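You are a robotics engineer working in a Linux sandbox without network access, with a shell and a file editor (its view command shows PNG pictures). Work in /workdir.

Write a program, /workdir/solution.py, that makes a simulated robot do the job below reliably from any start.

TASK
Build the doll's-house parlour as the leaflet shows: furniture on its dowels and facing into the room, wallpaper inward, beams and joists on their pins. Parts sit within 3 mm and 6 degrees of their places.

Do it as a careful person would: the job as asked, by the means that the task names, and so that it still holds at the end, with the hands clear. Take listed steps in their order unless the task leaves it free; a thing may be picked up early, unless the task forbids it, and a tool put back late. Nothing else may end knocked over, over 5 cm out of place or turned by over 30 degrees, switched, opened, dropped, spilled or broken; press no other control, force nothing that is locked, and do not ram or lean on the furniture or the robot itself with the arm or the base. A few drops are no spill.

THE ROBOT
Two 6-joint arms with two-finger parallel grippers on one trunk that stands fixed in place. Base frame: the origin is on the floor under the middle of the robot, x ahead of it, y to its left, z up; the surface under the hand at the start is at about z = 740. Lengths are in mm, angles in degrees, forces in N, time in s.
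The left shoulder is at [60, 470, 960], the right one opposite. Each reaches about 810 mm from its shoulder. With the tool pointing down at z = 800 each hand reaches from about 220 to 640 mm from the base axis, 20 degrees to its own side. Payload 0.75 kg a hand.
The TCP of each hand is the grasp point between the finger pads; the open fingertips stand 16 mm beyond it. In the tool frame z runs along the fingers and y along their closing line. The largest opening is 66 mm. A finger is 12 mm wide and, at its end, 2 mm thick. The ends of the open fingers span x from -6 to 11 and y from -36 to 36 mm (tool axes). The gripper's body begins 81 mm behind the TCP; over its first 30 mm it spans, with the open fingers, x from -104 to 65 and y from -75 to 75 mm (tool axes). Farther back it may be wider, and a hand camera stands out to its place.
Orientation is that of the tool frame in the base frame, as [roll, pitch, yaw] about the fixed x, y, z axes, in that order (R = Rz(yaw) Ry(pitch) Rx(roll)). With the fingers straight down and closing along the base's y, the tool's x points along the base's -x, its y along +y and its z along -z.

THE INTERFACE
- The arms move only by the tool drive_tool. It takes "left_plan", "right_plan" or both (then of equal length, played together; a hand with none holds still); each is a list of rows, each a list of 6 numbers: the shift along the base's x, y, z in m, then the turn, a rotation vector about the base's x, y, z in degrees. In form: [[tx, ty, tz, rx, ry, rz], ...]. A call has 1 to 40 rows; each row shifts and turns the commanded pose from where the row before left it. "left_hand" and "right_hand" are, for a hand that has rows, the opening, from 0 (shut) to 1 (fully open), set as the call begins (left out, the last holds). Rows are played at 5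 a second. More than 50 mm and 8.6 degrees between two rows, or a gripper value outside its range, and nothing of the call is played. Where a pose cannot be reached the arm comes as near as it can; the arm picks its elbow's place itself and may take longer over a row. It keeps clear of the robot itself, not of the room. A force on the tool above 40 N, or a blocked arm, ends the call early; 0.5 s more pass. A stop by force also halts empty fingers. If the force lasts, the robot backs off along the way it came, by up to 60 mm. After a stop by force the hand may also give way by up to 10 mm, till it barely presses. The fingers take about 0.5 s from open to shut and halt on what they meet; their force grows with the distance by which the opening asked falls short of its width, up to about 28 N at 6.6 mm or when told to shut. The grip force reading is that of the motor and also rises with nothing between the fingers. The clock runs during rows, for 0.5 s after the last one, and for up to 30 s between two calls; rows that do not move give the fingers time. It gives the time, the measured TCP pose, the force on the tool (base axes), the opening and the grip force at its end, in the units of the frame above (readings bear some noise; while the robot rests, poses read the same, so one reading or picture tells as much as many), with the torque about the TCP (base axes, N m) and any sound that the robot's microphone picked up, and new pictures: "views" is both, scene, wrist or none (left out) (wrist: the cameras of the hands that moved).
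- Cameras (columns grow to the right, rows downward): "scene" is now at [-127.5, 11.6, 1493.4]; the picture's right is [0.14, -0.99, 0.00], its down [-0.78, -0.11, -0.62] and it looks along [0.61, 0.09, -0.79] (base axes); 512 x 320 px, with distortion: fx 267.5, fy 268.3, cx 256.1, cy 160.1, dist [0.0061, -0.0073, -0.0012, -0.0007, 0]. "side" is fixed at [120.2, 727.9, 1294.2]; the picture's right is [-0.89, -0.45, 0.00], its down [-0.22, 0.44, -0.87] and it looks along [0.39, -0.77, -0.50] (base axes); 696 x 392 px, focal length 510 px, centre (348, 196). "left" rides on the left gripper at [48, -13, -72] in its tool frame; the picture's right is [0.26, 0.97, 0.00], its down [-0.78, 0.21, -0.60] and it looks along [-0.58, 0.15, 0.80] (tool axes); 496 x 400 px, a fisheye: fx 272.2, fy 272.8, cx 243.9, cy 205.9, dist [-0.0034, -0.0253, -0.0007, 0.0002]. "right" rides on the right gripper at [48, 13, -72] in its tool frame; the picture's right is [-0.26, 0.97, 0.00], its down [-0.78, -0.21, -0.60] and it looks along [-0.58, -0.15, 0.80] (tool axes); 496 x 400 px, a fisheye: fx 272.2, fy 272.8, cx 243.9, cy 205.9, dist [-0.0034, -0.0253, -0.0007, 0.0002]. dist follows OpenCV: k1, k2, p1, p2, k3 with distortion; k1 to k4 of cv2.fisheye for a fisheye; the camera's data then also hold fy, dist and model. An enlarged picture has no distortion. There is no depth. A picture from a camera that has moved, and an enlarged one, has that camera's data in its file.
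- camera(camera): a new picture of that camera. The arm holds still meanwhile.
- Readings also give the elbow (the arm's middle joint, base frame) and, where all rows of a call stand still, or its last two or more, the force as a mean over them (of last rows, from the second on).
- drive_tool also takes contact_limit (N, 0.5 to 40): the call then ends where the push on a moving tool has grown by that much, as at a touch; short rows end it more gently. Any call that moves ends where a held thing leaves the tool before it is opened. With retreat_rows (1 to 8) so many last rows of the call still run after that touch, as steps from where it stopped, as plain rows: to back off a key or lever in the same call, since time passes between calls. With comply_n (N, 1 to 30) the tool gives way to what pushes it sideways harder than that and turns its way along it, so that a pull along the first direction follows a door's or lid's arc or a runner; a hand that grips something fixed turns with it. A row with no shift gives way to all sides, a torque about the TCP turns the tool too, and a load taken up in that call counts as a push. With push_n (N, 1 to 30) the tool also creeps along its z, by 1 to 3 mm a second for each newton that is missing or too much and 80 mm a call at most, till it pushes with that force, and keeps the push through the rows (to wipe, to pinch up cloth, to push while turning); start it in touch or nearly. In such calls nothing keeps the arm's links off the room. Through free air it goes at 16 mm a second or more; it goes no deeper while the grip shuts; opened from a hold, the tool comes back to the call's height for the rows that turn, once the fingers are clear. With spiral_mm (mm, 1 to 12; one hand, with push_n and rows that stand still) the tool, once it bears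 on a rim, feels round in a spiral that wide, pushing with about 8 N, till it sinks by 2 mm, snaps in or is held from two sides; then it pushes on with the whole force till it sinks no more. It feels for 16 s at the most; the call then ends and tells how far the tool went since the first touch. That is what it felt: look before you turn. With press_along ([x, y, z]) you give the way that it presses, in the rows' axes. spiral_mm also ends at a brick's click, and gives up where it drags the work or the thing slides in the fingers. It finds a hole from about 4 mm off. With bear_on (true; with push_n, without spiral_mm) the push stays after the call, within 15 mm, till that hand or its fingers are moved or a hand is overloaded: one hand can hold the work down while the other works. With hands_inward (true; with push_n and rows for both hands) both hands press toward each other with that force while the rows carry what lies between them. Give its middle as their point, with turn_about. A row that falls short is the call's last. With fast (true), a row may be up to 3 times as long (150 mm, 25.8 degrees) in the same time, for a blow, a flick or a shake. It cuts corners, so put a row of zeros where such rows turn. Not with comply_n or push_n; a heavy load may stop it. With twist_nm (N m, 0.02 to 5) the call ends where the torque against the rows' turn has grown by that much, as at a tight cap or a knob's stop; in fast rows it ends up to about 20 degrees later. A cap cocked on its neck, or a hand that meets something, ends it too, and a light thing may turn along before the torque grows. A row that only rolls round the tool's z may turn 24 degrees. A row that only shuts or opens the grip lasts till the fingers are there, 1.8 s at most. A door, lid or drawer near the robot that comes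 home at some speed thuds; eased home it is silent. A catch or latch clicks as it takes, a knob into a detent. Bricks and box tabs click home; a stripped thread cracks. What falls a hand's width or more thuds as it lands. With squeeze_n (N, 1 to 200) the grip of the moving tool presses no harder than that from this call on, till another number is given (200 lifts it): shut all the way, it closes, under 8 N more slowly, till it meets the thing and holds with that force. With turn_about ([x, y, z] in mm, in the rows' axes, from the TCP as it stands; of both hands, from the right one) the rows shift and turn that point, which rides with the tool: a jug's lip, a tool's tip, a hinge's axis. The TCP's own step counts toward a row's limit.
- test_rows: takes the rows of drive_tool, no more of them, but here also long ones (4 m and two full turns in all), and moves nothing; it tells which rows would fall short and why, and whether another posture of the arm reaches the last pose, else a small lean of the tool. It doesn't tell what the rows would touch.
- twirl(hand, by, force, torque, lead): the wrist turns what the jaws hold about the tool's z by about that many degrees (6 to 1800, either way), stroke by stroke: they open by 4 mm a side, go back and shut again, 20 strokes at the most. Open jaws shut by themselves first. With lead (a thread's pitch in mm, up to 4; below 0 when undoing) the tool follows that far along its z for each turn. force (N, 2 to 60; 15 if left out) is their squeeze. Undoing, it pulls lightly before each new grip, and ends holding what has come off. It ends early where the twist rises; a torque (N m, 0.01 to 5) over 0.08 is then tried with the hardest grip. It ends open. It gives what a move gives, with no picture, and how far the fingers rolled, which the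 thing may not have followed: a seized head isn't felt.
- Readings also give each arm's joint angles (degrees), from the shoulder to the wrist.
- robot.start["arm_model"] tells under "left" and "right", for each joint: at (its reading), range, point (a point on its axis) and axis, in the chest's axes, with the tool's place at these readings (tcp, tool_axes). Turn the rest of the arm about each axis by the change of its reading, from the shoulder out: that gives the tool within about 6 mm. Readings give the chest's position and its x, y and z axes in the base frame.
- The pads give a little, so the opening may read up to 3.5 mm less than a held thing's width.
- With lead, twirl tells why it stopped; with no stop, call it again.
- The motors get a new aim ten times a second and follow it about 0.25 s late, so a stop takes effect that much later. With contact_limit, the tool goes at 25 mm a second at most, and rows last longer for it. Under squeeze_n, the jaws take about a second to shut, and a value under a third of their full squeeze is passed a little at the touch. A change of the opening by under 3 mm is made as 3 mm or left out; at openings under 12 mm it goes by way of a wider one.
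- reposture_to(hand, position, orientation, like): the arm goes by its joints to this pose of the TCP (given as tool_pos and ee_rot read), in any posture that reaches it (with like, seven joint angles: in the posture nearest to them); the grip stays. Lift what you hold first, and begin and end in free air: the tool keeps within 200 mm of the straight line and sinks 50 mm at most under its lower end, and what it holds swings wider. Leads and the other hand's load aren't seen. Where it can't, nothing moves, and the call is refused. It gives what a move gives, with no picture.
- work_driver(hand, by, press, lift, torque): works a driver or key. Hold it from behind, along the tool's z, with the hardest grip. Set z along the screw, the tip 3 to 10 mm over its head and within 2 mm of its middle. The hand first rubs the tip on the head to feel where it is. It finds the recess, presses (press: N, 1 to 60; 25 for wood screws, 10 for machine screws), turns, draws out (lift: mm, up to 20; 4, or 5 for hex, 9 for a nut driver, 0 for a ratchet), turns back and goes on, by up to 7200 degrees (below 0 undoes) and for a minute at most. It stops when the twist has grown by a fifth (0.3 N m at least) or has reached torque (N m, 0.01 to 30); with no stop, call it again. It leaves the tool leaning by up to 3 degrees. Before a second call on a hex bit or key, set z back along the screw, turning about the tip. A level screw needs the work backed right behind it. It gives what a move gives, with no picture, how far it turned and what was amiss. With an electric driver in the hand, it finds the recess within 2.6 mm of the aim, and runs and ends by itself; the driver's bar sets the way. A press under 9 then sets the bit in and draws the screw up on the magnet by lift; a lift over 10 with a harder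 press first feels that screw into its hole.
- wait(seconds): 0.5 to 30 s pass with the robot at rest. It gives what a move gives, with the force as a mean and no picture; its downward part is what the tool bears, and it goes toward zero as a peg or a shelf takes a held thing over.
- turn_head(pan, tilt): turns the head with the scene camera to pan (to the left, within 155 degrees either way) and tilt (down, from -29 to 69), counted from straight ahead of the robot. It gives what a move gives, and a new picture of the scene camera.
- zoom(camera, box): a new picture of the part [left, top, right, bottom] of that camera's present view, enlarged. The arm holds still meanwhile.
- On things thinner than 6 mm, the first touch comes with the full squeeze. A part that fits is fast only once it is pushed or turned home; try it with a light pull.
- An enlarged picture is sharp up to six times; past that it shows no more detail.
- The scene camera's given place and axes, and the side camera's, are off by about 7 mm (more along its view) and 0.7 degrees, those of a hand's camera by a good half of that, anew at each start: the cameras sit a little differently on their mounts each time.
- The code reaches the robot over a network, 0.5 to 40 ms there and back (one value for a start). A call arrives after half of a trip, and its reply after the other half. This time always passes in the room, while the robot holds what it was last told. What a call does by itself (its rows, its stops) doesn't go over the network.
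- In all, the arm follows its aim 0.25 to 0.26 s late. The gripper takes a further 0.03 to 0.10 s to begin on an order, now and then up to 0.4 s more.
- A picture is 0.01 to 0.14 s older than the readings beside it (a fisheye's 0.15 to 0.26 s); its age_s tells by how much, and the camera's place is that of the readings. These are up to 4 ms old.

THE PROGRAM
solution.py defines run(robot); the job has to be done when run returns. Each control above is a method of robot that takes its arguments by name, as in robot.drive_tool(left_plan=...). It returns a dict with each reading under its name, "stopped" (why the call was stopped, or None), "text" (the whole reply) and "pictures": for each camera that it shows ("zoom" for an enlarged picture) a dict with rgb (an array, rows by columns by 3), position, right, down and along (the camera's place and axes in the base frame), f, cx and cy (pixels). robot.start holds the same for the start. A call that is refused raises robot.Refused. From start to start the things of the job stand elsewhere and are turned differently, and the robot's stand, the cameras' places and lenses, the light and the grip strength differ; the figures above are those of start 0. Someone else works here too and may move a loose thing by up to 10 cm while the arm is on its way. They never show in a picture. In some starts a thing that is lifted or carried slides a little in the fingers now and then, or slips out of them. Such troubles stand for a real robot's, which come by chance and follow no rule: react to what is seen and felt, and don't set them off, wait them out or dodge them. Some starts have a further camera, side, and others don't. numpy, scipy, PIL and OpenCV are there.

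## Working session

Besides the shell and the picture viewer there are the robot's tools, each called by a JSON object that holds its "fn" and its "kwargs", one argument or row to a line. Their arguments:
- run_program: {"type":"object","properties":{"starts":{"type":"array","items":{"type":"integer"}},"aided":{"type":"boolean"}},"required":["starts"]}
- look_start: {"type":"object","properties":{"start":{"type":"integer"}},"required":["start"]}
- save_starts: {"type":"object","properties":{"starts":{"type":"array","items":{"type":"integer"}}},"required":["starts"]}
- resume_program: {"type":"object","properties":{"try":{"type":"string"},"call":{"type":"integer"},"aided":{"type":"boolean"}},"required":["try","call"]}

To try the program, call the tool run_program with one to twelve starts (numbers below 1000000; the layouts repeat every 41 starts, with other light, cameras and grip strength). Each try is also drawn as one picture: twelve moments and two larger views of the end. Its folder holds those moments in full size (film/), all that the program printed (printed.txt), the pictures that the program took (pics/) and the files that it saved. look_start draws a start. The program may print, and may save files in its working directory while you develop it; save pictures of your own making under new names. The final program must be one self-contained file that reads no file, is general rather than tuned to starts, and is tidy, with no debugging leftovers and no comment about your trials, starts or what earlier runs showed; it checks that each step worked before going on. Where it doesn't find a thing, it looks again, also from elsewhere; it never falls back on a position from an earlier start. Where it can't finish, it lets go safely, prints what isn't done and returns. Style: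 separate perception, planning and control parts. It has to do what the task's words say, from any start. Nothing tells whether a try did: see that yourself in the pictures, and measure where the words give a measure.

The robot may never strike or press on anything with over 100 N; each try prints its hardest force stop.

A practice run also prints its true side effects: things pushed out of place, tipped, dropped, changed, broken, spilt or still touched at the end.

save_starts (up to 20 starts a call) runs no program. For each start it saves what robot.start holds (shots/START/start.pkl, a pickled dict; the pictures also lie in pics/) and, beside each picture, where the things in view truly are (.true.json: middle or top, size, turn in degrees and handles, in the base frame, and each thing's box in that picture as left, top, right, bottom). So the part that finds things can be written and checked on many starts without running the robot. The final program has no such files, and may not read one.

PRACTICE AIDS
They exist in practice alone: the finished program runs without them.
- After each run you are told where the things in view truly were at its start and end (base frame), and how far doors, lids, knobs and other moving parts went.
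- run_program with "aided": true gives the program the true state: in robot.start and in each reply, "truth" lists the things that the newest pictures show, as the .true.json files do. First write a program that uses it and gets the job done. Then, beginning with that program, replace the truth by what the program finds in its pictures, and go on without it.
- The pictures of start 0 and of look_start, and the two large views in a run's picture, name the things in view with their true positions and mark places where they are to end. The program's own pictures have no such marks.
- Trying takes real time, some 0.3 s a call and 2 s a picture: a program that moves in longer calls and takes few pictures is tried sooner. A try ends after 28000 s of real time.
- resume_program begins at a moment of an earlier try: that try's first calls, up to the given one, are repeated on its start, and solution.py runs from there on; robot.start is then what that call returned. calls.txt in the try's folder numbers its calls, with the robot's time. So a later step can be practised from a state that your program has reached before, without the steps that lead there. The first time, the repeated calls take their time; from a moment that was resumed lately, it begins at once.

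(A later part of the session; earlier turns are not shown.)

View /workdir/runs/043_start131/film.png

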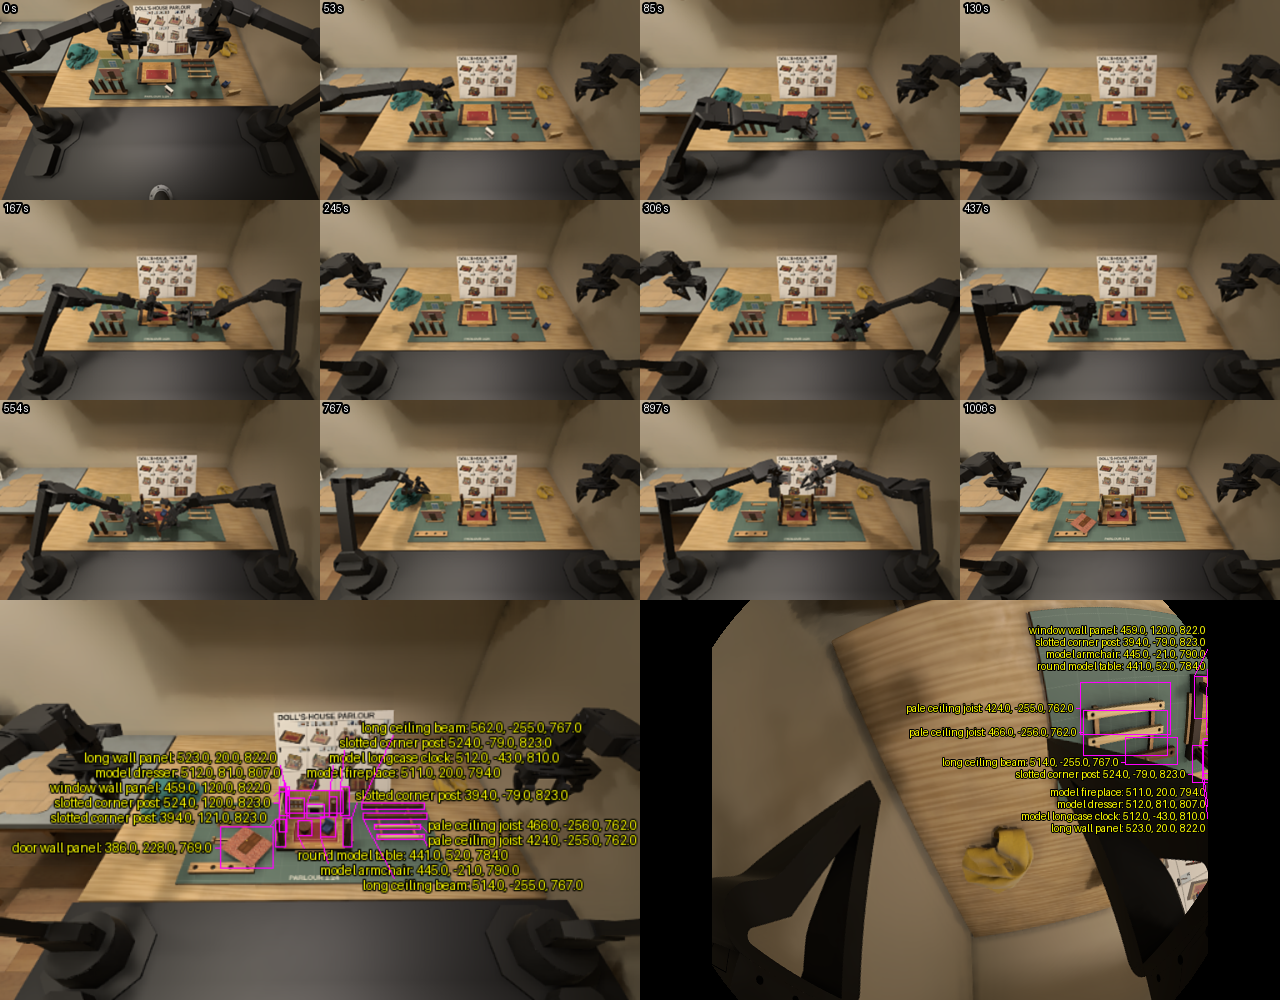

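```bash
cd /workdir; cat build.sh; wc -l src/*.py; ls dev runs | head -150
```

```text
#!/bin/sh
# build.sh [dev files]: concatenate the sources (and dev add-ons) into solution.py
cd /workdir; cat src/*.py "$@" > solution.py
   188 src/00_head.py
   177 src/10_models.py
   105 src/15_arm.py
   345 src/20_vision.py
    82 src/22_reckon.py
   107 src/23_world.py
    34 src/24_kit.py
   188 src/25_search.py
   130 src/26_eyes.py
   132 src/27_finder.py
   150 src/30_paths.py
   155 src/31_grasps.py
   343 src/33_plans.py
   144 src/40_hand.py
   102 src/42_moves.py
   279 src/44_job.py
    71 src/45_slide.py
   207 src/46_build.py
  2939 total
dev:
P.json
a1.py
a2.py
a3.py
a4.py
a5.py
a6.py
b1.py
b2.py
b3.py
b4.py
b5.py
b6.py
b7.py
b8.npy
b8.py
ba.pkl
ba.py
base.py
bench.py
bench_a.pkl
bench_base.pkl
body.pkl
bv.py
c1.py
c2.py
chk.py
d1.py
dlog.py
dq.py
e1.py
e2.py
e3.py
e4.py
e5.py
e6.py
e7.py
e8.py
ed.py
el.py
f1.py
f2.py
f3.py
f4.py
g1.py
g2.py
gt.pkl
gt.py
hyp_k0.pkl
hyp_k12.pkl
hyp_k4.pkl
lf.py
lf2.py
lg.sh
lib.py
m1.py
m2.pkl
m2.py
m3.py
m4.py
m5.py
m6.pkl
m6.py
m7.py
m8.py
mont.py
n1.py
n2.py
overlays
p1.py
plot.py
pm.py
r1.py
rec.py
recidx.pkl
res.sh
resume.txt
rl.py
s0.py
s1.py
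s2.py
s3.py
s4.py
s5.py
s6.py
s7.py
s8.py
spy.py
src_v1
src_v2
src_v3
src_v4
src_v5
state.py
surveys
sv.py
t.py
t1.py
t2.py
t3.py
t4.py
truth.py
util.py
worlds
x1.py
x2.py
x3.py
x4.py
x5.py
x6.py
x7.py
x8.py

runs:
002_start1
004_start0
005_start0
006_start0
007_start0
008_start0
009_start0
010_start0
011_start0
011_start3
011_start4
012_start0
012_start4
013_start0
013_start4
014_start4
015_start4
016_start0
017_start24
018_start24
019_start24
029_start42
029_start47
029_start49
029_start53
029_start54
029_start55
029_start57
029_start58
029_start61
029_start66
029_start68
029_start69
030_start61
031_start47
```

```bash
cd /workdir; cat src/00_head.py src/10_models.py src/15_arm.py
```

```text
"""Build the doll's-house parlour with two arms.

The file has four parts: geometry and models, perception, planning and control.
Lengths are in mm and angles in degrees; a pose is a 4 x 4 matrix.
"""
import contextlib
import copy
import itertools

import cv2
import numpy as np
from scipy.ndimage import gaussian_filter1d, maximum_filter1d
from scipy.spatial import ConvexHull
from scipy.spatial.transform import Rotation

# ======================================================================================
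# Geometry
# ======================================================================================

X, Y, Z = np.eye(3)


def unit(v):
    v = np.asarray(v, float)
    return v / np.maximum(np.linalg.norm(v, axis=-1, keepdims=True), 1e-12)


def turn(vector):
    """Rotation matrix of a rotation vector in degrees."""
    return cv2.Rodrigues(np.radians(np.asarray(vector, float)))[0]


def turn_vector(matrix):
    return Rotation.from_matrix(matrix[:3, :3]).as_rotvec(degrees=True)


def pose(position=(0, 0, 0), rotation=None):
    T = np.eye(4)
    T[:3, 3] = position
    if rotation is not None:
        T[:3, :3] = rotation
    return T


def upright(x, y, z, yaw):
    return pose((x, y, z), turn(yaw * Z))


def inverse(T):
    return pose(-T[:3, :3].T @ T[:3, 3], T[:3, :3].T)


def apply(T, points):
    return np.asarray(points, float) @ T[:3, :3].T + T[:3, 3]


def shifted(T, by):
    return pose(T[:3, 3] + by, T[:3, :3])


def motion(twist, pivot):
    """The rigid motion that turns by twist[3:] about pivot and shifts by twist[:3]."""
    R = turn(twist[3:])
    return pose(pivot + twist[:3] - R @ pivot, R)


def level_motion(old, new):
    """The motion on a level surface that takes two points to two others."""
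    a, b = (complex(*(pair[1] - pair[0])[:2]) for pair in (old, new))
    return motion(np.r_[(new - old).mean(0) * (1, 1, 0), np.angle(b / a, deg=True) * Z], old.mean(0))


def twist_of(M, pivot):
    return np.r_[apply(M, pivot) - pivot, turn_vector(M)]


def gap(A, B):
    """Shift and turn, in the outer frame, that lead from pose A to pose B."""
    return np.r_[B[:3, 3] - A[:3, 3], turn_vector(B[:3, :3] @ A[:3, :3].T)]


def blend(A, B, share):
    step = gap(A, B) * share
    return pose(A[:3, 3] + step[:3], turn(step[3:]) @ A[:3, :3])


def yaw_of(T):
    return np.degrees(np.arctan2(T[1, 0], T[0, 0]))


def lean_of(T):
    return np.degrees(np.arccos(np.clip(T[2, 2], -1, 1)))


def slab(z, xs, ys):
    return [(x, y, z) for x in xs for y in ys]


def brick(xs, ys, zs):
    return slab(zs[0], xs, ys) + slab(zs[1], xs, ys)


class Solid:
    """A convex piece of one colour. Trust says how well its edges match the real thing."""

    def __init__(self, points, colour, trust=1.0):
        self.points, self.colour, self.trust = np.asarray(points, float), colour, trust


def box(xs, ys, zs, colour, trust=1.0):
    return Solid(list(itertools.product(xs, ys, zs)), colour, trust)


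def lathe(x, y, profile, colour, trust=1.0, sides=12):
    """A round piece about an upright axis; profile lists (radius, height)."""
    a = np.arange(sides) * 2 * np.pi / sides
    grow = 2 / (1 + np.cos(np.pi / sides))
    return Solid([(x + grow * r * np.cos(t), y + grow * r * np.sin(t), z)
                  for r, z in profile for t in a], colour, trust)


def moved(solid, T):
    return Solid(apply(T, solid.points), solid.colour, solid.trust)


class Shape:
    """Convex solids and printed lines, laid out for ray casting, edge sampling and clearance tests."""

    def __init__(self, solids, lines=()):
        self.solids, self.lines = solids, np.array(lines, float).reshape(-1, 2, 3)
        self.points = np.vstack([s.points for s in solids])
        planes, owner, edges, volumes, first = [], [], [], [], 0
        for index, solid in enumerate(solids):
            hull = ConvexHull(solid.points)
            alike = np.abs(hull.equations[:, None] - hull.equations).max(-1) < 1e-5
            kept, face = np.unique(alike.argmax(1), return_inverse=True)
            for a, neighbours in enumerate(hull.neighbors):
                for k, b in enumerate(neighbours):
                    if face[a] < face[b]:
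                        ends = np.delete(hull.simplices[a], k) + first
                        edges.append((*ends, face[a] + len(owner), face[b] + len(owner)))
            planes.append(hull.equations[kept])
            volumes.append(hull.volume)
            owner += [index] * len(kept)
            first += len(solid.points)
        self.planes, self.owner, self.edges = np.vstack(planes), np.array(owner), np.array(edges)
        normals = self.planes[:, :3]
        self.creased = (normals[self.edges[:, 2]] * normals[self.edges[:, 3]]).sum(1) < 0.6
        self.colours = np.array([solids[i].colour for i in owner], float)
        self.trust = np.array([solids[i].trust for i in owner])
        self.low, self.high = self.points.min(0), self.points.max(0)
        self.middle = (self.low + self.high) / 2
        self.centre = np.average([s.points.mean(0) for s in solids], axis=0, weights=volumes)
        self.radius = np.linalg.norm(self.points - self.middle, axis=1).max()
        spans = [np.c_[s.points.min(0), s.points.max(0)] for s in solids]
        self.blocks = np.array([brick(*span) for span in spans if np.ptp(span, axis=1).min() > 0.6], float)

    def cast(self, origin, rays):
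        """For rays from one origin: one over the distance to the first hit (0: none), and its face."""
        height = self.planes[:, :3] @ origin + self.planes[:, 3]
        height[np.abs(height) < 1e-6] = 1e-6
        outside = np.bincount(self.owner, height > 0) > 0
        front = np.flatnonzero(height > 0)
        back = np.flatnonzero((height < 0) & outside[self.owner])
        if not len(front):
            return np.zeros(len(rays)), np.zeros(len(rays), int)
        slopes = (-self.planes[:, :3] / height[:, None]).astype(np.float32)
        rays = rays.T.astype(np.float32)
        entries = slopes[front] @ rays
        starts = np.flatnonzero(np.diff(self.owner[front], prepend=-1))
        enter = np.minimum.reduceat(entries, starts)
        leave = np.maximum.reduceat(slopes[back] @ rays,
                                    np.flatnonzero(np.diff(self.owner[back], prepend=-1)))
        enter[(enter <= leave) | (enter < 0)] = 0
        solid = np.flatnonzero(outside)[enter.argmax(0)]
        entries[self.owner[front][:, None] != solid] = np.inf
        return enter.max(0), front[entries.argmin(0)]


class Body:
    """A shape at a pose."""

    def __init__(self, name, shape, at=None):
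        self.name, self.shape, self.pose = name, shape, np.eye(4) if at is None else at

    @property
    def middle(self):
        return apply(self.pose, self.shape.middle)


# ======================================================================================
# Models. The kit frame has its origin under the middle of the parlour floor, on the mat,
# with x to the back of the room and y to its left. A part's own frame has x along its
# long side and its front towards -y, with the origin in the middle of its foot.
# ======================================================================================

GREEN, BENCH, PINE, OAK, DARK = (98, 128, 108), (180, 160, 106), (164, 138, 88), (202, 165, 90), (78, 70, 58)
RUG, CREAM, BLACK, DOWEL, WALNUT = (164, 71, 63), (215, 208, 148), (18, 17, 14), (205, 188, 130), (98, 71, 46)
PALE, WHITE, BLUE, RUBBER = (210, 196, 135), (220, 232, 208), (58, 77, 108), (30, 29, 26)

FLOOR_TOP, BENCH_TOP = 18.0, -10.0
MAT_X, MAT_Y = (-190.0, 130.0), (-400.0, 400.0)
MAT_CORNERS = np.array(slab(0, MAT_X, MAT_Y))
BENCH_X, BENCH_Y = (-240.0, 560.0), 645.0
SOCKETS = [(x, y) for x in (65, -65) for y in (100, -100)]
POST_HEIGHT, BEAM_HEIGHT = 110.0, 9.5


def both(size):
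    return np.array([-size, size], float)


def peg(x, y, z, radius, height, trust):
    return lathe(x, y, [(radius, z), (radius, z + height - 1.3), (radius - 0.9, z + height)], DOWEL, trust)


def patch(x, y, z, radius, colour):
    return lathe(x, y, [(radius, z), (radius, z + 0.05)], colour, 0.4)


def dial(x, y, z, radius, colour):
    return moved(patch(0, 0, 0, radius, colour), pose((x, y, z), turn(90 * X)))


def cushion(xs, ys, zs, bevel=1.5):
    spans = [(min(s), max(s)) for s in (xs, ys, zs)]
    points = [p for k in range(3) for p in itertools.product(
        *[(low, high) if j == k else (low + bevel, high - bevel) for j, (low, high) in enumerate(spans)])]
    return Solid(points, BLUE, 0.6)


def mat_shape():
    lines = [[(x, MAT_Y[0], 0), (x, MAT_Y[1], 0)] for x in 50 * np.arange(-3, 4) - 30.55]
    lines += [[(MAT_X[0], y, 0), (MAT_X[1], y, 0)] for y in 50 * np.arange(-7, 8) - 0.42]
    return Shape([box((-190, 129.2), both(399.85), (-0.05, 0), GREEN),
                  box((-189.99, 129.19), both(399.84), (BENCH_TOP, -0.02), (150, 110, 60))], lines)


DOWELS = [(52, 74), (52, 48), (52, 18), (52, -18), (53, -63), (-18, 32), (-8.84, -34.63), (-19.16, -49.37)]


def floor_shape():
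    top = FLOOR_TOP - 0.15
    solids = [box(both(83.1), both(118), (0, top), DARK), box(both(83.11), both(94.75), (top - 0.01, top + 0.02), OAK),
              box((-59.9, 19.8), (-76, 68.5), (top, top + 0.04), CREAM, 0.3),
              box((-58, 17.9), (-74.1, 66.6), (top, top + 0.06), RUG)]
    solids += [box(x + both(5.2), y + both(5.2), (top, top + 0.03), BLACK, 0.5) for x, y in SOCKETS]
    solids += [peg(x, y, top, 2.45, 6.6, 0.5) for x, y in DOWELS]
    for side in (-1, 1):
        solids += [box(side * np.array([84.1, 92]), both(60), (0, 7.5), PINE),
                   box(both(50), side * np.array([119, 127]), (0, 7.5), PINE)]
    border = [(x, y, top + 0.06) for x, y in ((-49.6, -65.7), (9.5, -65.7), (9.5, 58.2), (-49.6, 58.2))]
    return Shape(solids, [(border[k], border[k - 1]) for k in range(4)])


def wall_rack_shape():
    solids = []
    for x, side in itertools.product((-45.1, 24.8, 94.8), (-1, 1)):
        xs = x + side * np.array([3, 9.9])
        solids.append(box(xs, 272 + both(55.8), (0, 5.3), PINE))
        solids += [box(xs, 272 + end + both(3.8), (5.3, 17.3), PINE) for end in (-50, 50)]
    return Shape(solids)


BENCH_SHAPE = Shape([box(BENCH_X, both(BENCH_Y), (-40, BENCH_TOP), BENCH, 1e-9)])
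POST_RACK = Body("post rack", Shape([box(-145 + both(16), 272 + both(96), (0, 14), PINE)]))
RAILS = Body("rails", Shape([box((-45, 113.9), y + both(3.9), (0, 7.8), PINE) for y in (-330, -220.3)]))
FIXTURES = [Body("mat", mat_shape()), Body("floor", floor_shape()), Body("wall rack", wall_rack_shape()), POST_RACK, RAILS]


def fireplace_shape():
    return Shape([box(both(28), both(8.95), (0, 8.2), WHITE), box(both(28), both(8.95), (48.2, 51.8), WHITE),
                  box(both(26), (-4.9, 8.94), (38.2, 48.2), WHITE), box(both(16), (6.4, 8.93), (8.2, 38.2), (36, 36, 32))]
                 + [box((16 * s, 26 * s), (-4.9, 8.94), (8.2, 38.2), WHITE) for s in (-1, 1)])


def dresser_shape():
    return Shape([box(both(23), both(8.9), (0, 36.1), PALE), box(both(23), (-1.8, 8.9), (36.1, 76.2), PALE),
                  box(both(23), (-4.85, 8.9), (76.2, 78.9), PALE),
                  box(both(22.9), (-1.82, -1.8), (36.1, 76.2), (125, 115, 75), 0.3)]
                 + [dial(x, -1.82, z, 5, WHITE) for x in (-14.5, 0, 14.5) for z in (47.5, 66)])


def clock_shape():
    return Shape([box(both(10.9), both(7.8), (0, 7.8), WALNUT), box(both(9.9), both(6.6), (7.8, 22), WALNUT),
                  box(both(7.4), (-5.2, 6.2), (22, 64.4), WALNUT), box(both(9.9), both(6.8), (64.4, 84.9), WALNUT),
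                  dial(0, -6.8, 74.5, 7.6, WHITE)])


def armchair_shape():
    return Shape([box(both(16.85), both(15.85), (0, 9.2), WALNUT), cushion(both(11), (-15.75, 9.2), (7.7, 18.6)),
                  cushion(both(16.8), (9.2, 15.8), (7.7, 43.85))]
                 + [cushion((11 * s, 16.8 * s), (-15.75, 9.2), (7.7, 27.9)) for s in (-1, 1)])


def table_shape():
    return Shape([lathe(0, 0, [(13.65, 0), (13.65, 7.9)], WALNUT, sides=24), lathe(0, 0, [(5.6, 7.9), (5.6, 26)], WALNUT),
                  lathe(0, 0, [(20.95, 26), (20.95, 33)], (108, 80, 56), sides=24)])


def post_shape():
    corners = [box((2.8 * a, 8.75 * a), (2.8 * b, 8.75 * b), (0, POST_HEIGHT + 0.01), WALNUT) for a in (-1, 1) for b in (-1, 1)]
    return Shape(corners + [box(both(4.85), both(4.85), (0, POST_HEIGHT), (68, 48, 31), 0.3), peg(0, 0, POST_HEIGHT, 3, 11, 1),
                            box(both(4.8), both(4.8), (-11, 0), WALNUT)])


def wall_shape(half, paper, fittings):
    """A papered panel; fittings lists (half width, heights, how far proud, colour, trust)."""
    return Shape([box(both(half), both(2), (0, 107.6), PALE),
                  box(both(half + 0.01), (-2.02, -2), (32.9, 107.61), paper),
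                  box(both(half + 0.01), (-2.02, -2), (-0.01, 32.9), (205, 215, 190))]
                 + [box(both(w), (-2 - proud, -2), zs, colour, trust) for w, zs, proud, colour, trust in fittings])


def beam_shape():
    return Shape([box(both(108.8), both(9), (0, BEAM_HEIGHT), WALNUT)]
                 + [peg(x, 0, BEAM_HEIGHT, 2.35, 9.4, 0.6) for x in both(36)]
                 + [patch(x, 0, BEAM_HEIGHT, 3.6, (30, 24, 18)) for x in both(100)])


def joist_shape():
    return Shape([box(both(74), both(6.5), (0, 8.7), PALE)] + [patch(x, 0, 8.7, 2.95, (78, 66, 40)) for x in both(65)])


SHAPES = {
    "fireplace": fireplace_shape(), "dresser": dresser_shape(), "clock": clock_shape(),
    "armchair": armchair_shape(), "table": table_shape(), "post": post_shape(),
    "long wall": wall_shape(94.35, (232, 222, 128), [(17.8, (61.9, 87.6), 1.5, (200, 165, 65), 0.5),
                                                    (15.3, (64.4, 85.1), 1.52, (135, 175, 155), 0.4)]),
    "door wall": wall_shape(59.25, (215, 166, 152), [(18.8, (0.1, 82.5), 0.5, (102, 88, 62), 1)]),
    "window wall": wall_shape(59.25, (134, 177, 135), [(21.9, (34.2, 89.8), 1.5, WHITE, 1),
                                                      (18.9, (37.7, 86.3), 1.52, (125, 170, 195), 0.4)]),
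    "beam": beam_shape(), "joist": joist_shape(), "post rack": POST_RACK.shape, "rails": RAILS.shape}

TURNS = {"table": 24, "post": 4, "beam": 2, "joist": 2}
SYMMETRIES = {kind: np.array([upright(0, 0, 0, 360 * k / TURNS.get(kind, 1)) for k in range(TURNS.get(kind, 1))])
              for kind in SHAPES}


class Book(dict):
    """A table whose entries are worked out when first asked for."""

    def __init__(self, make):
        super().__init__()
        self.make = make

    def __missing__(self, key):
        self[key] = self.make(key)
        return self[key]


def finger_shape(side, trust, grow=0.0):
    """One finger in the tool frame, with the hand shut."""
    wider = both(grow)
    tip = slab(16 + grow, wider + (-1.1, 8.9), wider + (-0.1, 1.4))
    knuckle = slab(-34, wider + (-18.7, 18.7), wider + (4.7, 23.4))
    root = (slab(-34.01, wider + (-19.7, 20.7), wider + (4.2, 25)) + slab(-46, wider + (-27, 30), wider + (4, 27))
            + slab(-56, wider + (-27, 30), wider + (4.5, 27)) + slab(-78, (-20, 20), wider + (5, 28)))
    return Shape([Solid(np.array(tip + knuckle) * (1, side, 1), RUBBER, trust),
                  Solid(np.array(root) * (1, side, 1), RUBBER, 0)])


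FINGERS = {side: finger_shape(side, 1) for side in (-1, 1)}
FINGER_MASKS = {side: finger_shape(side, 0, 1.2) for side in (-1, 1)}
FULL_OPENING = 66.0


# The arms. Joint angles q hold six values; all of these functions take stacks of them too.

SIDES = {"left": 1, "right": -1}
SHOULDER, HEAD = np.array([60.0, 470.0, 960.0]), np.array([-125.0, 0, 1490])
LINKS = np.array([(0, 0, 0), (59.5, 0, 300), (0, 0, 300), (0, 0, 0), (0, 0, 0), (0, 0, 199.8)])
UPPER_ARM, ELBOW_KINK = np.hypot(59.5, 300), np.degrees(np.arctan2(59.5, 300))
JOINT_LOW, JOINT_HIGH = np.array([-90, -60, 15, -172, 11, -172]), np.array([110, 70, 174, 172, 124, 172])


def spin(axis, angle):
    """Rotation matrices about the coordinate axis of that index."""
    angle = np.radians(angle)
    R = np.zeros(np.shape(angle) + (3, 3))
    a, b = (axis + 1) % 3, (axis + 2) % 3
    R[..., axis, axis] = 1
    R[..., a, a] = R[..., b, b] = np.cos(angle)
    R[..., b, a], R[..., a, b] = np.sin(angle), -np.sin(angle)
    return R


def link_poses(side, q):
    """Pose of each link at its far end, in the base frame; the last one is the tool's."""
    q = np.asarray(q, float)
    poses = np.tile(np.eye(4), q.shape + (1, 1))
    R, p = np.eye(3), SHOULDER * (1, side, 1)
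    for j, axis in enumerate((2, 1, 1, 2, 1, 2)):
        R = R @ spin(axis, q[..., j] * (-side if axis == 2 else 1))
        p = p + R @ LINKS[j]
        poses[..., j, :3, :3], poses[..., j, :3, 3] = R, p
    return poses


def forward(side, q):
    return link_poses(side, q)[..., 5, :, :]


def joint_axes(side, links):
    return np.array([-side * T[:3, 2] if j in (0, 3, 5) else T[:3, 1] for j, T in enumerate(links)])


def joint_motions(side, q, pivot):
    """The twist about pivot that one degree of each joint makes, as columns."""
    links = link_poses(side, q)
    axes, points = joint_axes(side, links), links[[0, 0, 1, 2, 3, 4], :3, 3]
    return np.c_[np.radians(np.cross(axes, pivot - points)), axes].T


def gravity_levers(side, q):
    """For each joint, the torque of a unit weight at unit distance along upper arm, forearm and hand."""
    links = link_poses(side, q)
    along = np.array([unit(links[1, :3, :3] @ LINKS[1]), links[2, :3, 2], links[5, :3, 2]])
    return joint_axes(side, links) @ np.cross(Z, along).T * (np.arange(6)[:, None] <= (1, 2, 4))


def backward(side, T):
    """Joint angles, with the elbow up, for tool poses; beyond reach the elbow comes out straight."""
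    wrist = T[..., :3, 3] - LINKS[5, 2] * T[..., :3, 2] - SHOULDER * (1, side, 1)
    heading = np.degrees(np.arctan2(wrist[..., 1], wrist[..., 0]))
    bend = np.arccos(np.clip(((wrist ** 2).sum(-1) - UPPER_ARM ** 2 - 300 ** 2) / (600 * UPPER_ARM), -1, 1))
    shoulder = np.degrees(np.arctan2(np.hypot(wrist[..., 0], wrist[..., 1]), wrist[..., 2])
                          - np.arctan2(300 * np.sin(bend), UPPER_ARM + 300 * np.cos(bend))) - ELBOW_KINK
    elbow = np.degrees(bend) + ELBOW_KINK
    M = np.swapaxes(spin(2, heading) @ spin(1, shoulder + elbow), -1, -2) @ T[..., :3, :3]
    hand = np.degrees([np.arctan2(M[..., 1, 2], M[..., 0, 2]), np.arccos(np.clip(M[..., 2, 2], -1, 1)),
                       np.arctan2(M[..., 2, 1], -M[..., 2, 0])])
    return np.stack([-side * heading, shoulder, elbow, -side * hand[0], hand[1], -side * hand[2]], -1)


def within_limits(q, margin=0.0):
    return ((q > JOINT_LOW + margin) & (q < JOINT_HIGH - margin)).all(-1)


# The middle of the pads, in the tool frame, and how much wider than a part the fingers open.
PAD, PLAY = np.array([3.0, 0, 6.5]), 14.0


def hand_pieces(side, opening):
    """Corners of the convex pieces of a hand, in the tool frame; the two finger ends come first."""
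    tip = slab(16, (-1.5, 9.5), (0, 2)) + slab(-34, (-19, 19), (3, 23.5))
    root = brick((-27, 30), (4, 28), (-34, -78))
    fingers = [(np.array(piece) + (0, opening / 2, 0)) * (1, s, 1) for piece in (tip, root) for s in (-1, 1)]
    return np.array(fingers + [brick((-22, 30), both(77), (-77, -108)), brick((-120, -22), both(25), (-84, -140)),
                               brick((30, 65), both(13) - 13 * side, (-69, -105)),
                               brick((-42, 32), both(32), (-108, -225))], float)


def hand_blocks(side, opening):
    """The same hand as boxes along the tool's axes, with its tapering fingers cut in slices."""
    pieces, cuts = hand_pieces(side, opening), (0, 0.12, 0.27, 0.48, 0.72, 1)
    return np.vstack([[np.vstack([p[:4] + share * (p[4:] - p[:4]) for share in ends])
                       for p in pieces[:2] for ends in zip(cuts, cuts[1:])], pieces[2:]])


FOREARM = np.array([brick(both(28), both(32), (25, -320))], float)
UPPER_LINK = np.array([slab(25, both(38), both(44)) + slab(-300, both(38) - 59.5, both(44))], float)


def arm_mask(pieces):
    return Shape([Solid(corners, RUBBER, 0) for corners in pieces])


PALM_MASKS = {side: arm_mask(hand_pieces(side, 0)[4:]) for side in (-1, 1)}
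LINK_MASKS = {1: arm_mask(UPPER_LINK), 2: arm_mask([*FOREARM, brick(both(46), both(48), (-215, -345))])}
```

```bash
cd /workdir; cat src/40_hand.py src/42_moves.py src/45_slide.py
```

```text
# ======================================================================================
# Control: one arm
# ======================================================================================

class Trouble(Exception):
    """A step did not go as planned."""


# Besides troubles, a fit or a hull may fail on a picture or a pose that makes no sense.
MISHAPS = (Trouble, ValueError, IndexError, ArithmeticError, RuntimeError, cv2.error)
STILL = [0.0] * 6


class Hand:
    """Drives one arm, making up for its joints' sag and friction."""

    SOFTNESS = np.array([1, 1, 1, 2.5, 1.5, 1.5])

    def __init__(self, link, name):
        self.link, self.name, self.side = link, name, SIDES[name]
        self.command, self.heading = None, np.zeros(6)
        self.slack = np.zeros((6, 2))
        self.slack_doubt = np.tile(np.diag([0.15, 0.07]) ** 2, (6, 1, 1))
        self.read(link.robot.start)

    def read(self, reply):
        """Take the joint angles, refined by the finer reading of the tool's pose."""
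        q = np.delete(np.array(reply[self.name + "_joint angles"], float), 2)
        self.read_tool = pose(reply[self.name + "_tool_pos"], Rotation.from_euler(
            "xyz", reply[self.name + "_ee_rot"], degrees=True).as_matrix())
        weight = np.array([12, 12, 12, 20, 20, 20])
        J = joint_motions(self.side, q, self.read_tool[:3, 3]) * weight[:, None]
        miss = gap(forward(self.side, q), self.read_tool) * weight
        self.q = q + np.linalg.solve(J.T @ J + 20 ** 2 * np.eye(6), J.T @ miss)
        self.opening, self.pinching = float(reply[self.name + "_opening"]), reply[self.name + "_gripper_force"] > 5

    def _lead(self, q, heading):
        """How far the command has to lie beyond each joint to keep it moving that way (0: to rest)."""
        levers = gravity_levers(self.side, q)
        sag = levers @ (1.0, 0.55, 0.2) + levers[:, 2] * (0, 0, 0, 0.3, 0.1, 0)
        friction = np.array([0.34, 0.05 + 0.57 * abs(sag[1]), 0.33, 0.13, 0.13, 0.28])
        return -sag + heading * (friction + self.slack[:, 1])

    def _pressing(self, q):
        """The change of the command, for each mm of depth, by which a blocked tool presses straight down."""
        levers = joint_motions(self.side, q, forward(self.side, q)[:3, 3])[2]
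        return -self.SOFTNESS * levers / (self.SOFTNESS @ levers ** 2)

    def learn(self, start, goal):
        """Update the estimates of the command and of the friction by how far a move fell short."""
        miss, travel = (goal - self.q) * (np.abs(self.q - start) > 0.04), np.linalg.norm(self.q - start)
        self.slack_doubt[:, 0, 0] += (0.002 * min(travel, 60)) ** 2 + 0.02 ** 2
        self.slack_doubt[:, 1, 1] += (0.0006 * min(travel, 60)) ** 2
        h = np.c_[np.ones(6), self.heading] * np.abs(self.heading)[:, None]
        ph = np.einsum("jab,jb->ja", self.slack_doubt, h)
        gain = ph / ((ph * h).sum(1) + 0.08 ** 2)[:, None]
        self.slack_doubt -= gain[:, :, None] * ph[:, None]
        self.slack[:, 1] = np.clip(self.slack[:, 1] + gain[:, 1] * miss, -0.12, 0.3)
        self.command = forward(self.side, backward(self.side, self.command) - gain[:, 0] * miss)

    def lose_track(self):
        self.command = forward(self.side, self.q + self._lead(self.q, 0))
        self.slack_doubt[:, 0, 0] += 0.5 ** 2

    def _rows_to(self, goal):
        """Rows that take the command to a pose, in the steps of 0.1 mm and 0.01 degrees that the robot takes."""
        step, rows = gap(self.command, goal), []
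        for left in range(int(max(np.linalg.norm(step[:3]) / 49, np.linalg.norm(step[3:]) / 8.5)) + 1, 0, -1):
            step = gap(self.command, goal) / left
            shift, angle = step[:3].round(1), step[3:].round(2)
            self.command = pose(self.command[:3, 3] + shift, turn(angle) @ self.command[:3, :3])
            rows.append([*(shift / 1000).round(4).tolist(), *angle.tolist()])
        return rows

    def swing_to(self, q):
        """Go by the joints, through free air, to a known command."""
        goal = forward(self.side, q + self._lead(q, 0))
        self.link.call("reposture_to", hand=self.name, position=goal[:3, 3].tolist(), like=np.insert(q, 2, 0).tolist(),
                       orientation=Rotation.from_matrix(goal[:3, :3]).as_euler("xyz", degrees=True).tolist())
        self.command = goal

    def rows_along(self, postures, press, settle):
        """Rows that play postures (as readings), one a row, bearing down by the depths in press."""
        if self.command is None:
            self.lose_track()
        commands, self.heading, anchor = [], np.zeros(6), self.q
        for index, q in enumerate(postures):
            ahead = postures[min(index + 2, len(postures) - 1)] - anchor
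            self.heading = np.where(np.abs(ahead) > (0.02, 0.04, 0.04, 0.05, 0.05, 0.1), np.sign(ahead), self.heading)
            self.heading = np.where(np.abs(q - anchor) > 0.1, np.sign(q - anchor), self.heading)
            anchor = np.where(self.heading * (q - anchor) > 0, q, anchor)
            commands.append(q + self._lead(q, self.heading))
        if not commands:
            return [STILL] * settle
        commands += [commands[-1]] * settle + [postures[-1] + self._lead(postures[-1], 0)]
        depths = np.pad(press + np.zeros(len(postures)), (0, settle + 1), "edge")
        return [row for q in commands + np.outer(depths, self._pressing(postures[-1])) for row in self._rows_to(forward(self.side, q))]

    def follow(self, postures, **options):
        return drive({self: postures}, **options)


def drive(ways, free=True, press=0.0, settle=2, opening=None, look=False, **options):
    """Lead one hand, or both together, along their postures. Free says that nothing is expected to touch."""
    starts, link = {hand: hand.q for hand in ways}, next(iter(ways)).link
    plans = {hand.name + "_plan": hand.rows_along(way, press, settle) for hand, way in ways.items()}
    count, free = max(map(len, plans.values())), free and not np.any(press)
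    if opening is not None:
        options.update({hand.name + "_hand": float(np.clip(opening / FULL_OPENING, 0, 1)) for hand in ways})
    for chunk in np.array_split(np.arange(count), (count + 39) // 40):
        rows = {key: [plan[k] if k < len(plan) else STILL for k in chunk] for key, plan in plans.items()}
        reply = link.call("drive_tool", views="wrist" if look and chunk[-1] == count - 1 else "none", **rows, **options)
        astray = [hand for hand in ways if reply["stopped"] or f"{hand.name} hand out of reach" in reply["text"]]
        for hand in astray:
            free = False
            hand.lose_track()
        if reply["stopped"]:
            raise Trouble(reply["stopped"])
        for hand in astray:
            if len(ways[hand]) and np.linalg.norm(gap(hand.read_tool, forward(hand.side, ways[hand][-1]))) > 8:
                raise Trouble(f"the {hand.name} arm fell short")
    for hand, way in ways.items():
        if free and len(way):
            hand.learn(starts[hand], way[-1])
    return reply


class Link:
    """The robot, and the latest of its readings."""

    def __init__(self, robot):
        self.robot, self.listeners = robot, []

    def call(self, control, **arguments):
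        try:
            reply = getattr(self.robot, control)(**arguments)
        except self.robot.Refused as refusal:
            raise Trouble(f"{control} was refused: {refusal}") from None
        if "left_tool_pos" in reply:
            for listener in self.listeners:
                listener(reply)
        return reply


# ======================================================================================
# Control: moves in the kit frame
# ======================================================================================

def rest_pose(side):
    """Where a hand waits, in the base frame: out to its side, pointing down."""
    return pose((330, 480 * side, 1040), np.diag([-1.0, 1, -1]))


class Mover:
    def __init__(self, world, planner, eyes):
        self.world, self.planner, self.eyes = world, planner, eyes

    def _readings(self, hand, tools):
        return [self.world.reckoning.readings(hand.side, tool) for tool in tools]

    def _route(self, hand, tool, opening=None):
        """Tool poses, one a row, that lead round all obstacles, and their clearances; or None."""
        space = self.planner.space(hand, opening=max(hand.opening, opening or 0))
        goal = space.joints(tool)
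        if not space.reaches(goal, -1) or space.clearance(goal)[0] < 0.5:
            return None
        found = space.route(space.joints(self.world.tool(hand)), goal)
        if found is None:
            return None
        way, clear = found
        rows = np.r_[0, np.cumsum(np.maximum(space.strides(way) / pace_for(clear[1:]), np.abs(np.diff(way, axis=0)).max(1) / 9))]
        marks = np.linspace(0, rows[-1], int(rows[-1]) + 2)[1:]
        return space.tools(np.array([np.interp(marks, rows, joint) for joint in way.T]).T), np.interp(marks, rows, clear)

    def travel(self, hand, tool, opening=None, look=False, check=None):
        """Take a hand to a pose. The other hand makes way if it has to.

        Before narrows, and before the end if there is a check to make of the view, it stops to look.
        """
        route, other = self._route(hand, tool, opening), self.world.other(hand)
        if route is None and not self.resting(other):
            self.rest(other)
            route = self._route(hand, tool, opening)
        if route is None:
            raise Trouble(f"no clear way for the {hand.name} hand")
        way, clear = route
        roomy = np.flatnonzero((clear > 17) & (np.linalg.norm(way[:, :3, 3] - tool[:3, 3], axis=1) > (45 if check else 0)))
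        if len(roomy) > 3 and (check or clear[roomy[-1]:].min() < 12) and hand in self.eyes.mounts:
            view = self.eyes.from_hand(hand, hand.follow(self._readings(hand, way[:roomy[-1] + 1]), opening=opening, look=True))
            way = way[roomy[-1] + 1:]
            if check:
                check(view)
        return hand.follow(self._readings(hand, way), opening=opening, look=look)

    def resting(self, hand):
        return np.linalg.norm(gap(hand.read_tool, rest_pose(hand.side))) < 30

    def rest(self, hand):
        """Take an empty hand out to its side, if it has a clear way there."""
        if not self.world.load(hand) and not self.resting(hand):
            route = self._route(hand, inverse(self.world.reckoning.kit) @ rest_pose(hand.side))
            if route:
                hand.follow(self._readings(hand, route[0]))

    def make_way(self):
        for hand in 2 * self.world.hands:
            self.rest(hand)

    def glide(self, hand, *tools, step=5, press=0.0, **options):
        """Go straight from pose to pose, by step mm a row, and then bear down by press mm."""
        way = []
        for start, stop in zip((self.world.tool(hand), *tools), tools):
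            count = 1 + int(np.linalg.norm(gap(start, stop) * (1, 1, 1, 2, 2, 2)) / step)
            way += [blend(start, stop, (k + 1) / count) for k in range(count)]
        depths = np.arange(press, 0, -2.5)[::-1]
        return hand.follow(self._readings(hand, way + way[-1:] * len(depths)), press=np.pad(depths, (len(way), 0)), **options)

    def carry(self, part, at, **options):
        """Glide so that a held part comes to a pose."""
        return self.glide(part.holder, at @ part.hold.grasp, **options)

    def centre(self, part, at, tolerance, **options):
        """Small moves end a little at random, so repeat them till a held part lies over a pose."""
        for _ in range(4):
            if np.linalg.norm(gap(at, part.pose)[:2]) > tolerance:
                self.carry(part, at, **options)

    def circle(self, part, at, radii):
        """Lead a held part twice round a pose, in a level spiral between two radii, and bear down meanwhile."""
        offsets = [radius * turn(45 * k * Z)[0] for k, radius in enumerate(np.linspace(*radii, 16))] + [0 * Z]
        part.holder.follow(self._readings(part.holder, [shifted(at, by) @ part.hold.grasp for by in offsets]), press=5)

    @staticmethod
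    def open_to(hand, opening, look=False):
        return hand.follow([], opening=opening, settle=4, look=look)

    def shut(self, hold):
        """Shut the fingers of a hold. Returns whether something of the right width is between them."""
        for _ in range(2):
            self.open_to(hold.hand, 0)
        return max(hold.width - 5, 0.8) < hold.hand.opening < hold.width + 4.5

    def release(self, hold):
        self.open_to(hold.hand, max(hold.opening - 7, hold.hand.opening + 7))


# ======================================================================================
# Control: sliding the mat
# ======================================================================================

class Slider:
    """Slides the mat over the bench, with one hand on the post rack and one on a rail."""

    def __init__(self, world, planner, eyes, mover):
        self.world, self.planner, self.eyes, self.mover = world, planner, eyes, mover

    def _way_to(self, draw):
        """The motion that leaves the mat drawn in by some mm from its home, and how far that moves its corners."""
        M = self.world.bench.pose @ pose(-draw * X)
        return M, np.linalg.norm(apply(M, MAT_CORNERS) - MAT_CORNERS, axis=1).max()

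    def _take(self, hold):
        hand, mover = hold.hand, self.mover
        self.eyes.from_hand(hand, mover.travel(hand, hold.grasp @ pose(-STAND_OFF * Z), hold.opening, look=True))
        self.eyes.from_hand(hand, mover.glide(hand, hold.grasp @ pose(-14 * Z), look=True))
        for _ in range(3):
            if np.linalg.norm(gap(hold.grasp, self.world.tool(hand))[:3]) > 1.5:
                mover.glide(hand, hold.grasp)
        if not mover.shut(hold):
            self.planner.failures[hand].append(hold.grasp)
            raise Trouble(f"the {hand.name} hand found no hold on the mat")

    def _tow(self, draw):
        """The arms are soft, so their aims run ahead, step by step, till the mat is seen to have arrived."""
        world, hands = self.world, self.world.hands
        aims = [hand.q for hand in hands]
        for _ in range(24):
            M, left = self._way_to(draw)
            if left < 1.5:
                return
            step, tools = blend(np.eye(4), M, min(0.8, 15 / left)), np.array([world.tool(hand) for hand in hands])
            ways = {hand: np.linspace(aim, aim + world.reckoning.readings(hand.side, step @ tool) - hand.q, 5)[1:]
                    for hand, aim, tool in zip(hands, aims, tools)}
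            aims = [way[-1] for way in ways.values()]
            drive(ways, free=False)
            self.eyes.shift_kit(level_motion(tools[:, :3, 3], np.array([world.tool(hand)[:3, 3] for hand in hands])))
            if not self.eyes.follow_kit():
                raise Trouble("the mat does not show where the hands have taken it")
            if any(np.linalg.norm(gap(hand.read_tool, forward(hand.side, aim))[:3]) > 60 for hand, aim in zip(hands, aims)):
                raise Trouble("the mat does not slide")
        raise Trouble("the mat does not come to its place")

    def _let_go(self, holds):
        """Take the spring out of the arms, and open their fingers."""
        drive({hold.hand: [hold.hand.q] for hold in holds}, free=False, settle=0)
        for hold in holds:
            self.mover.release(hold)

    def slide(self, draw):
        M, left = self._way_to(draw)
        if left < 3:
            return
        holds, taken = [self.planner.towing(hand, M) for hand in self.world.hands], []
        if not all(holds):
            raise Trouble("the mat cannot be taken hold of")
        try:
            for hold in holds:
                taken.append(hold)
                self._take(hold)
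            self._tow(draw)
        finally:
            self._let_go(taken)
        for hold in holds:
            self.mover.glide(hold.hand, self.world.tool(hold.hand) @ pose(-STAND_OFF * Z))
            self.mover.rest(hold.hand)
```

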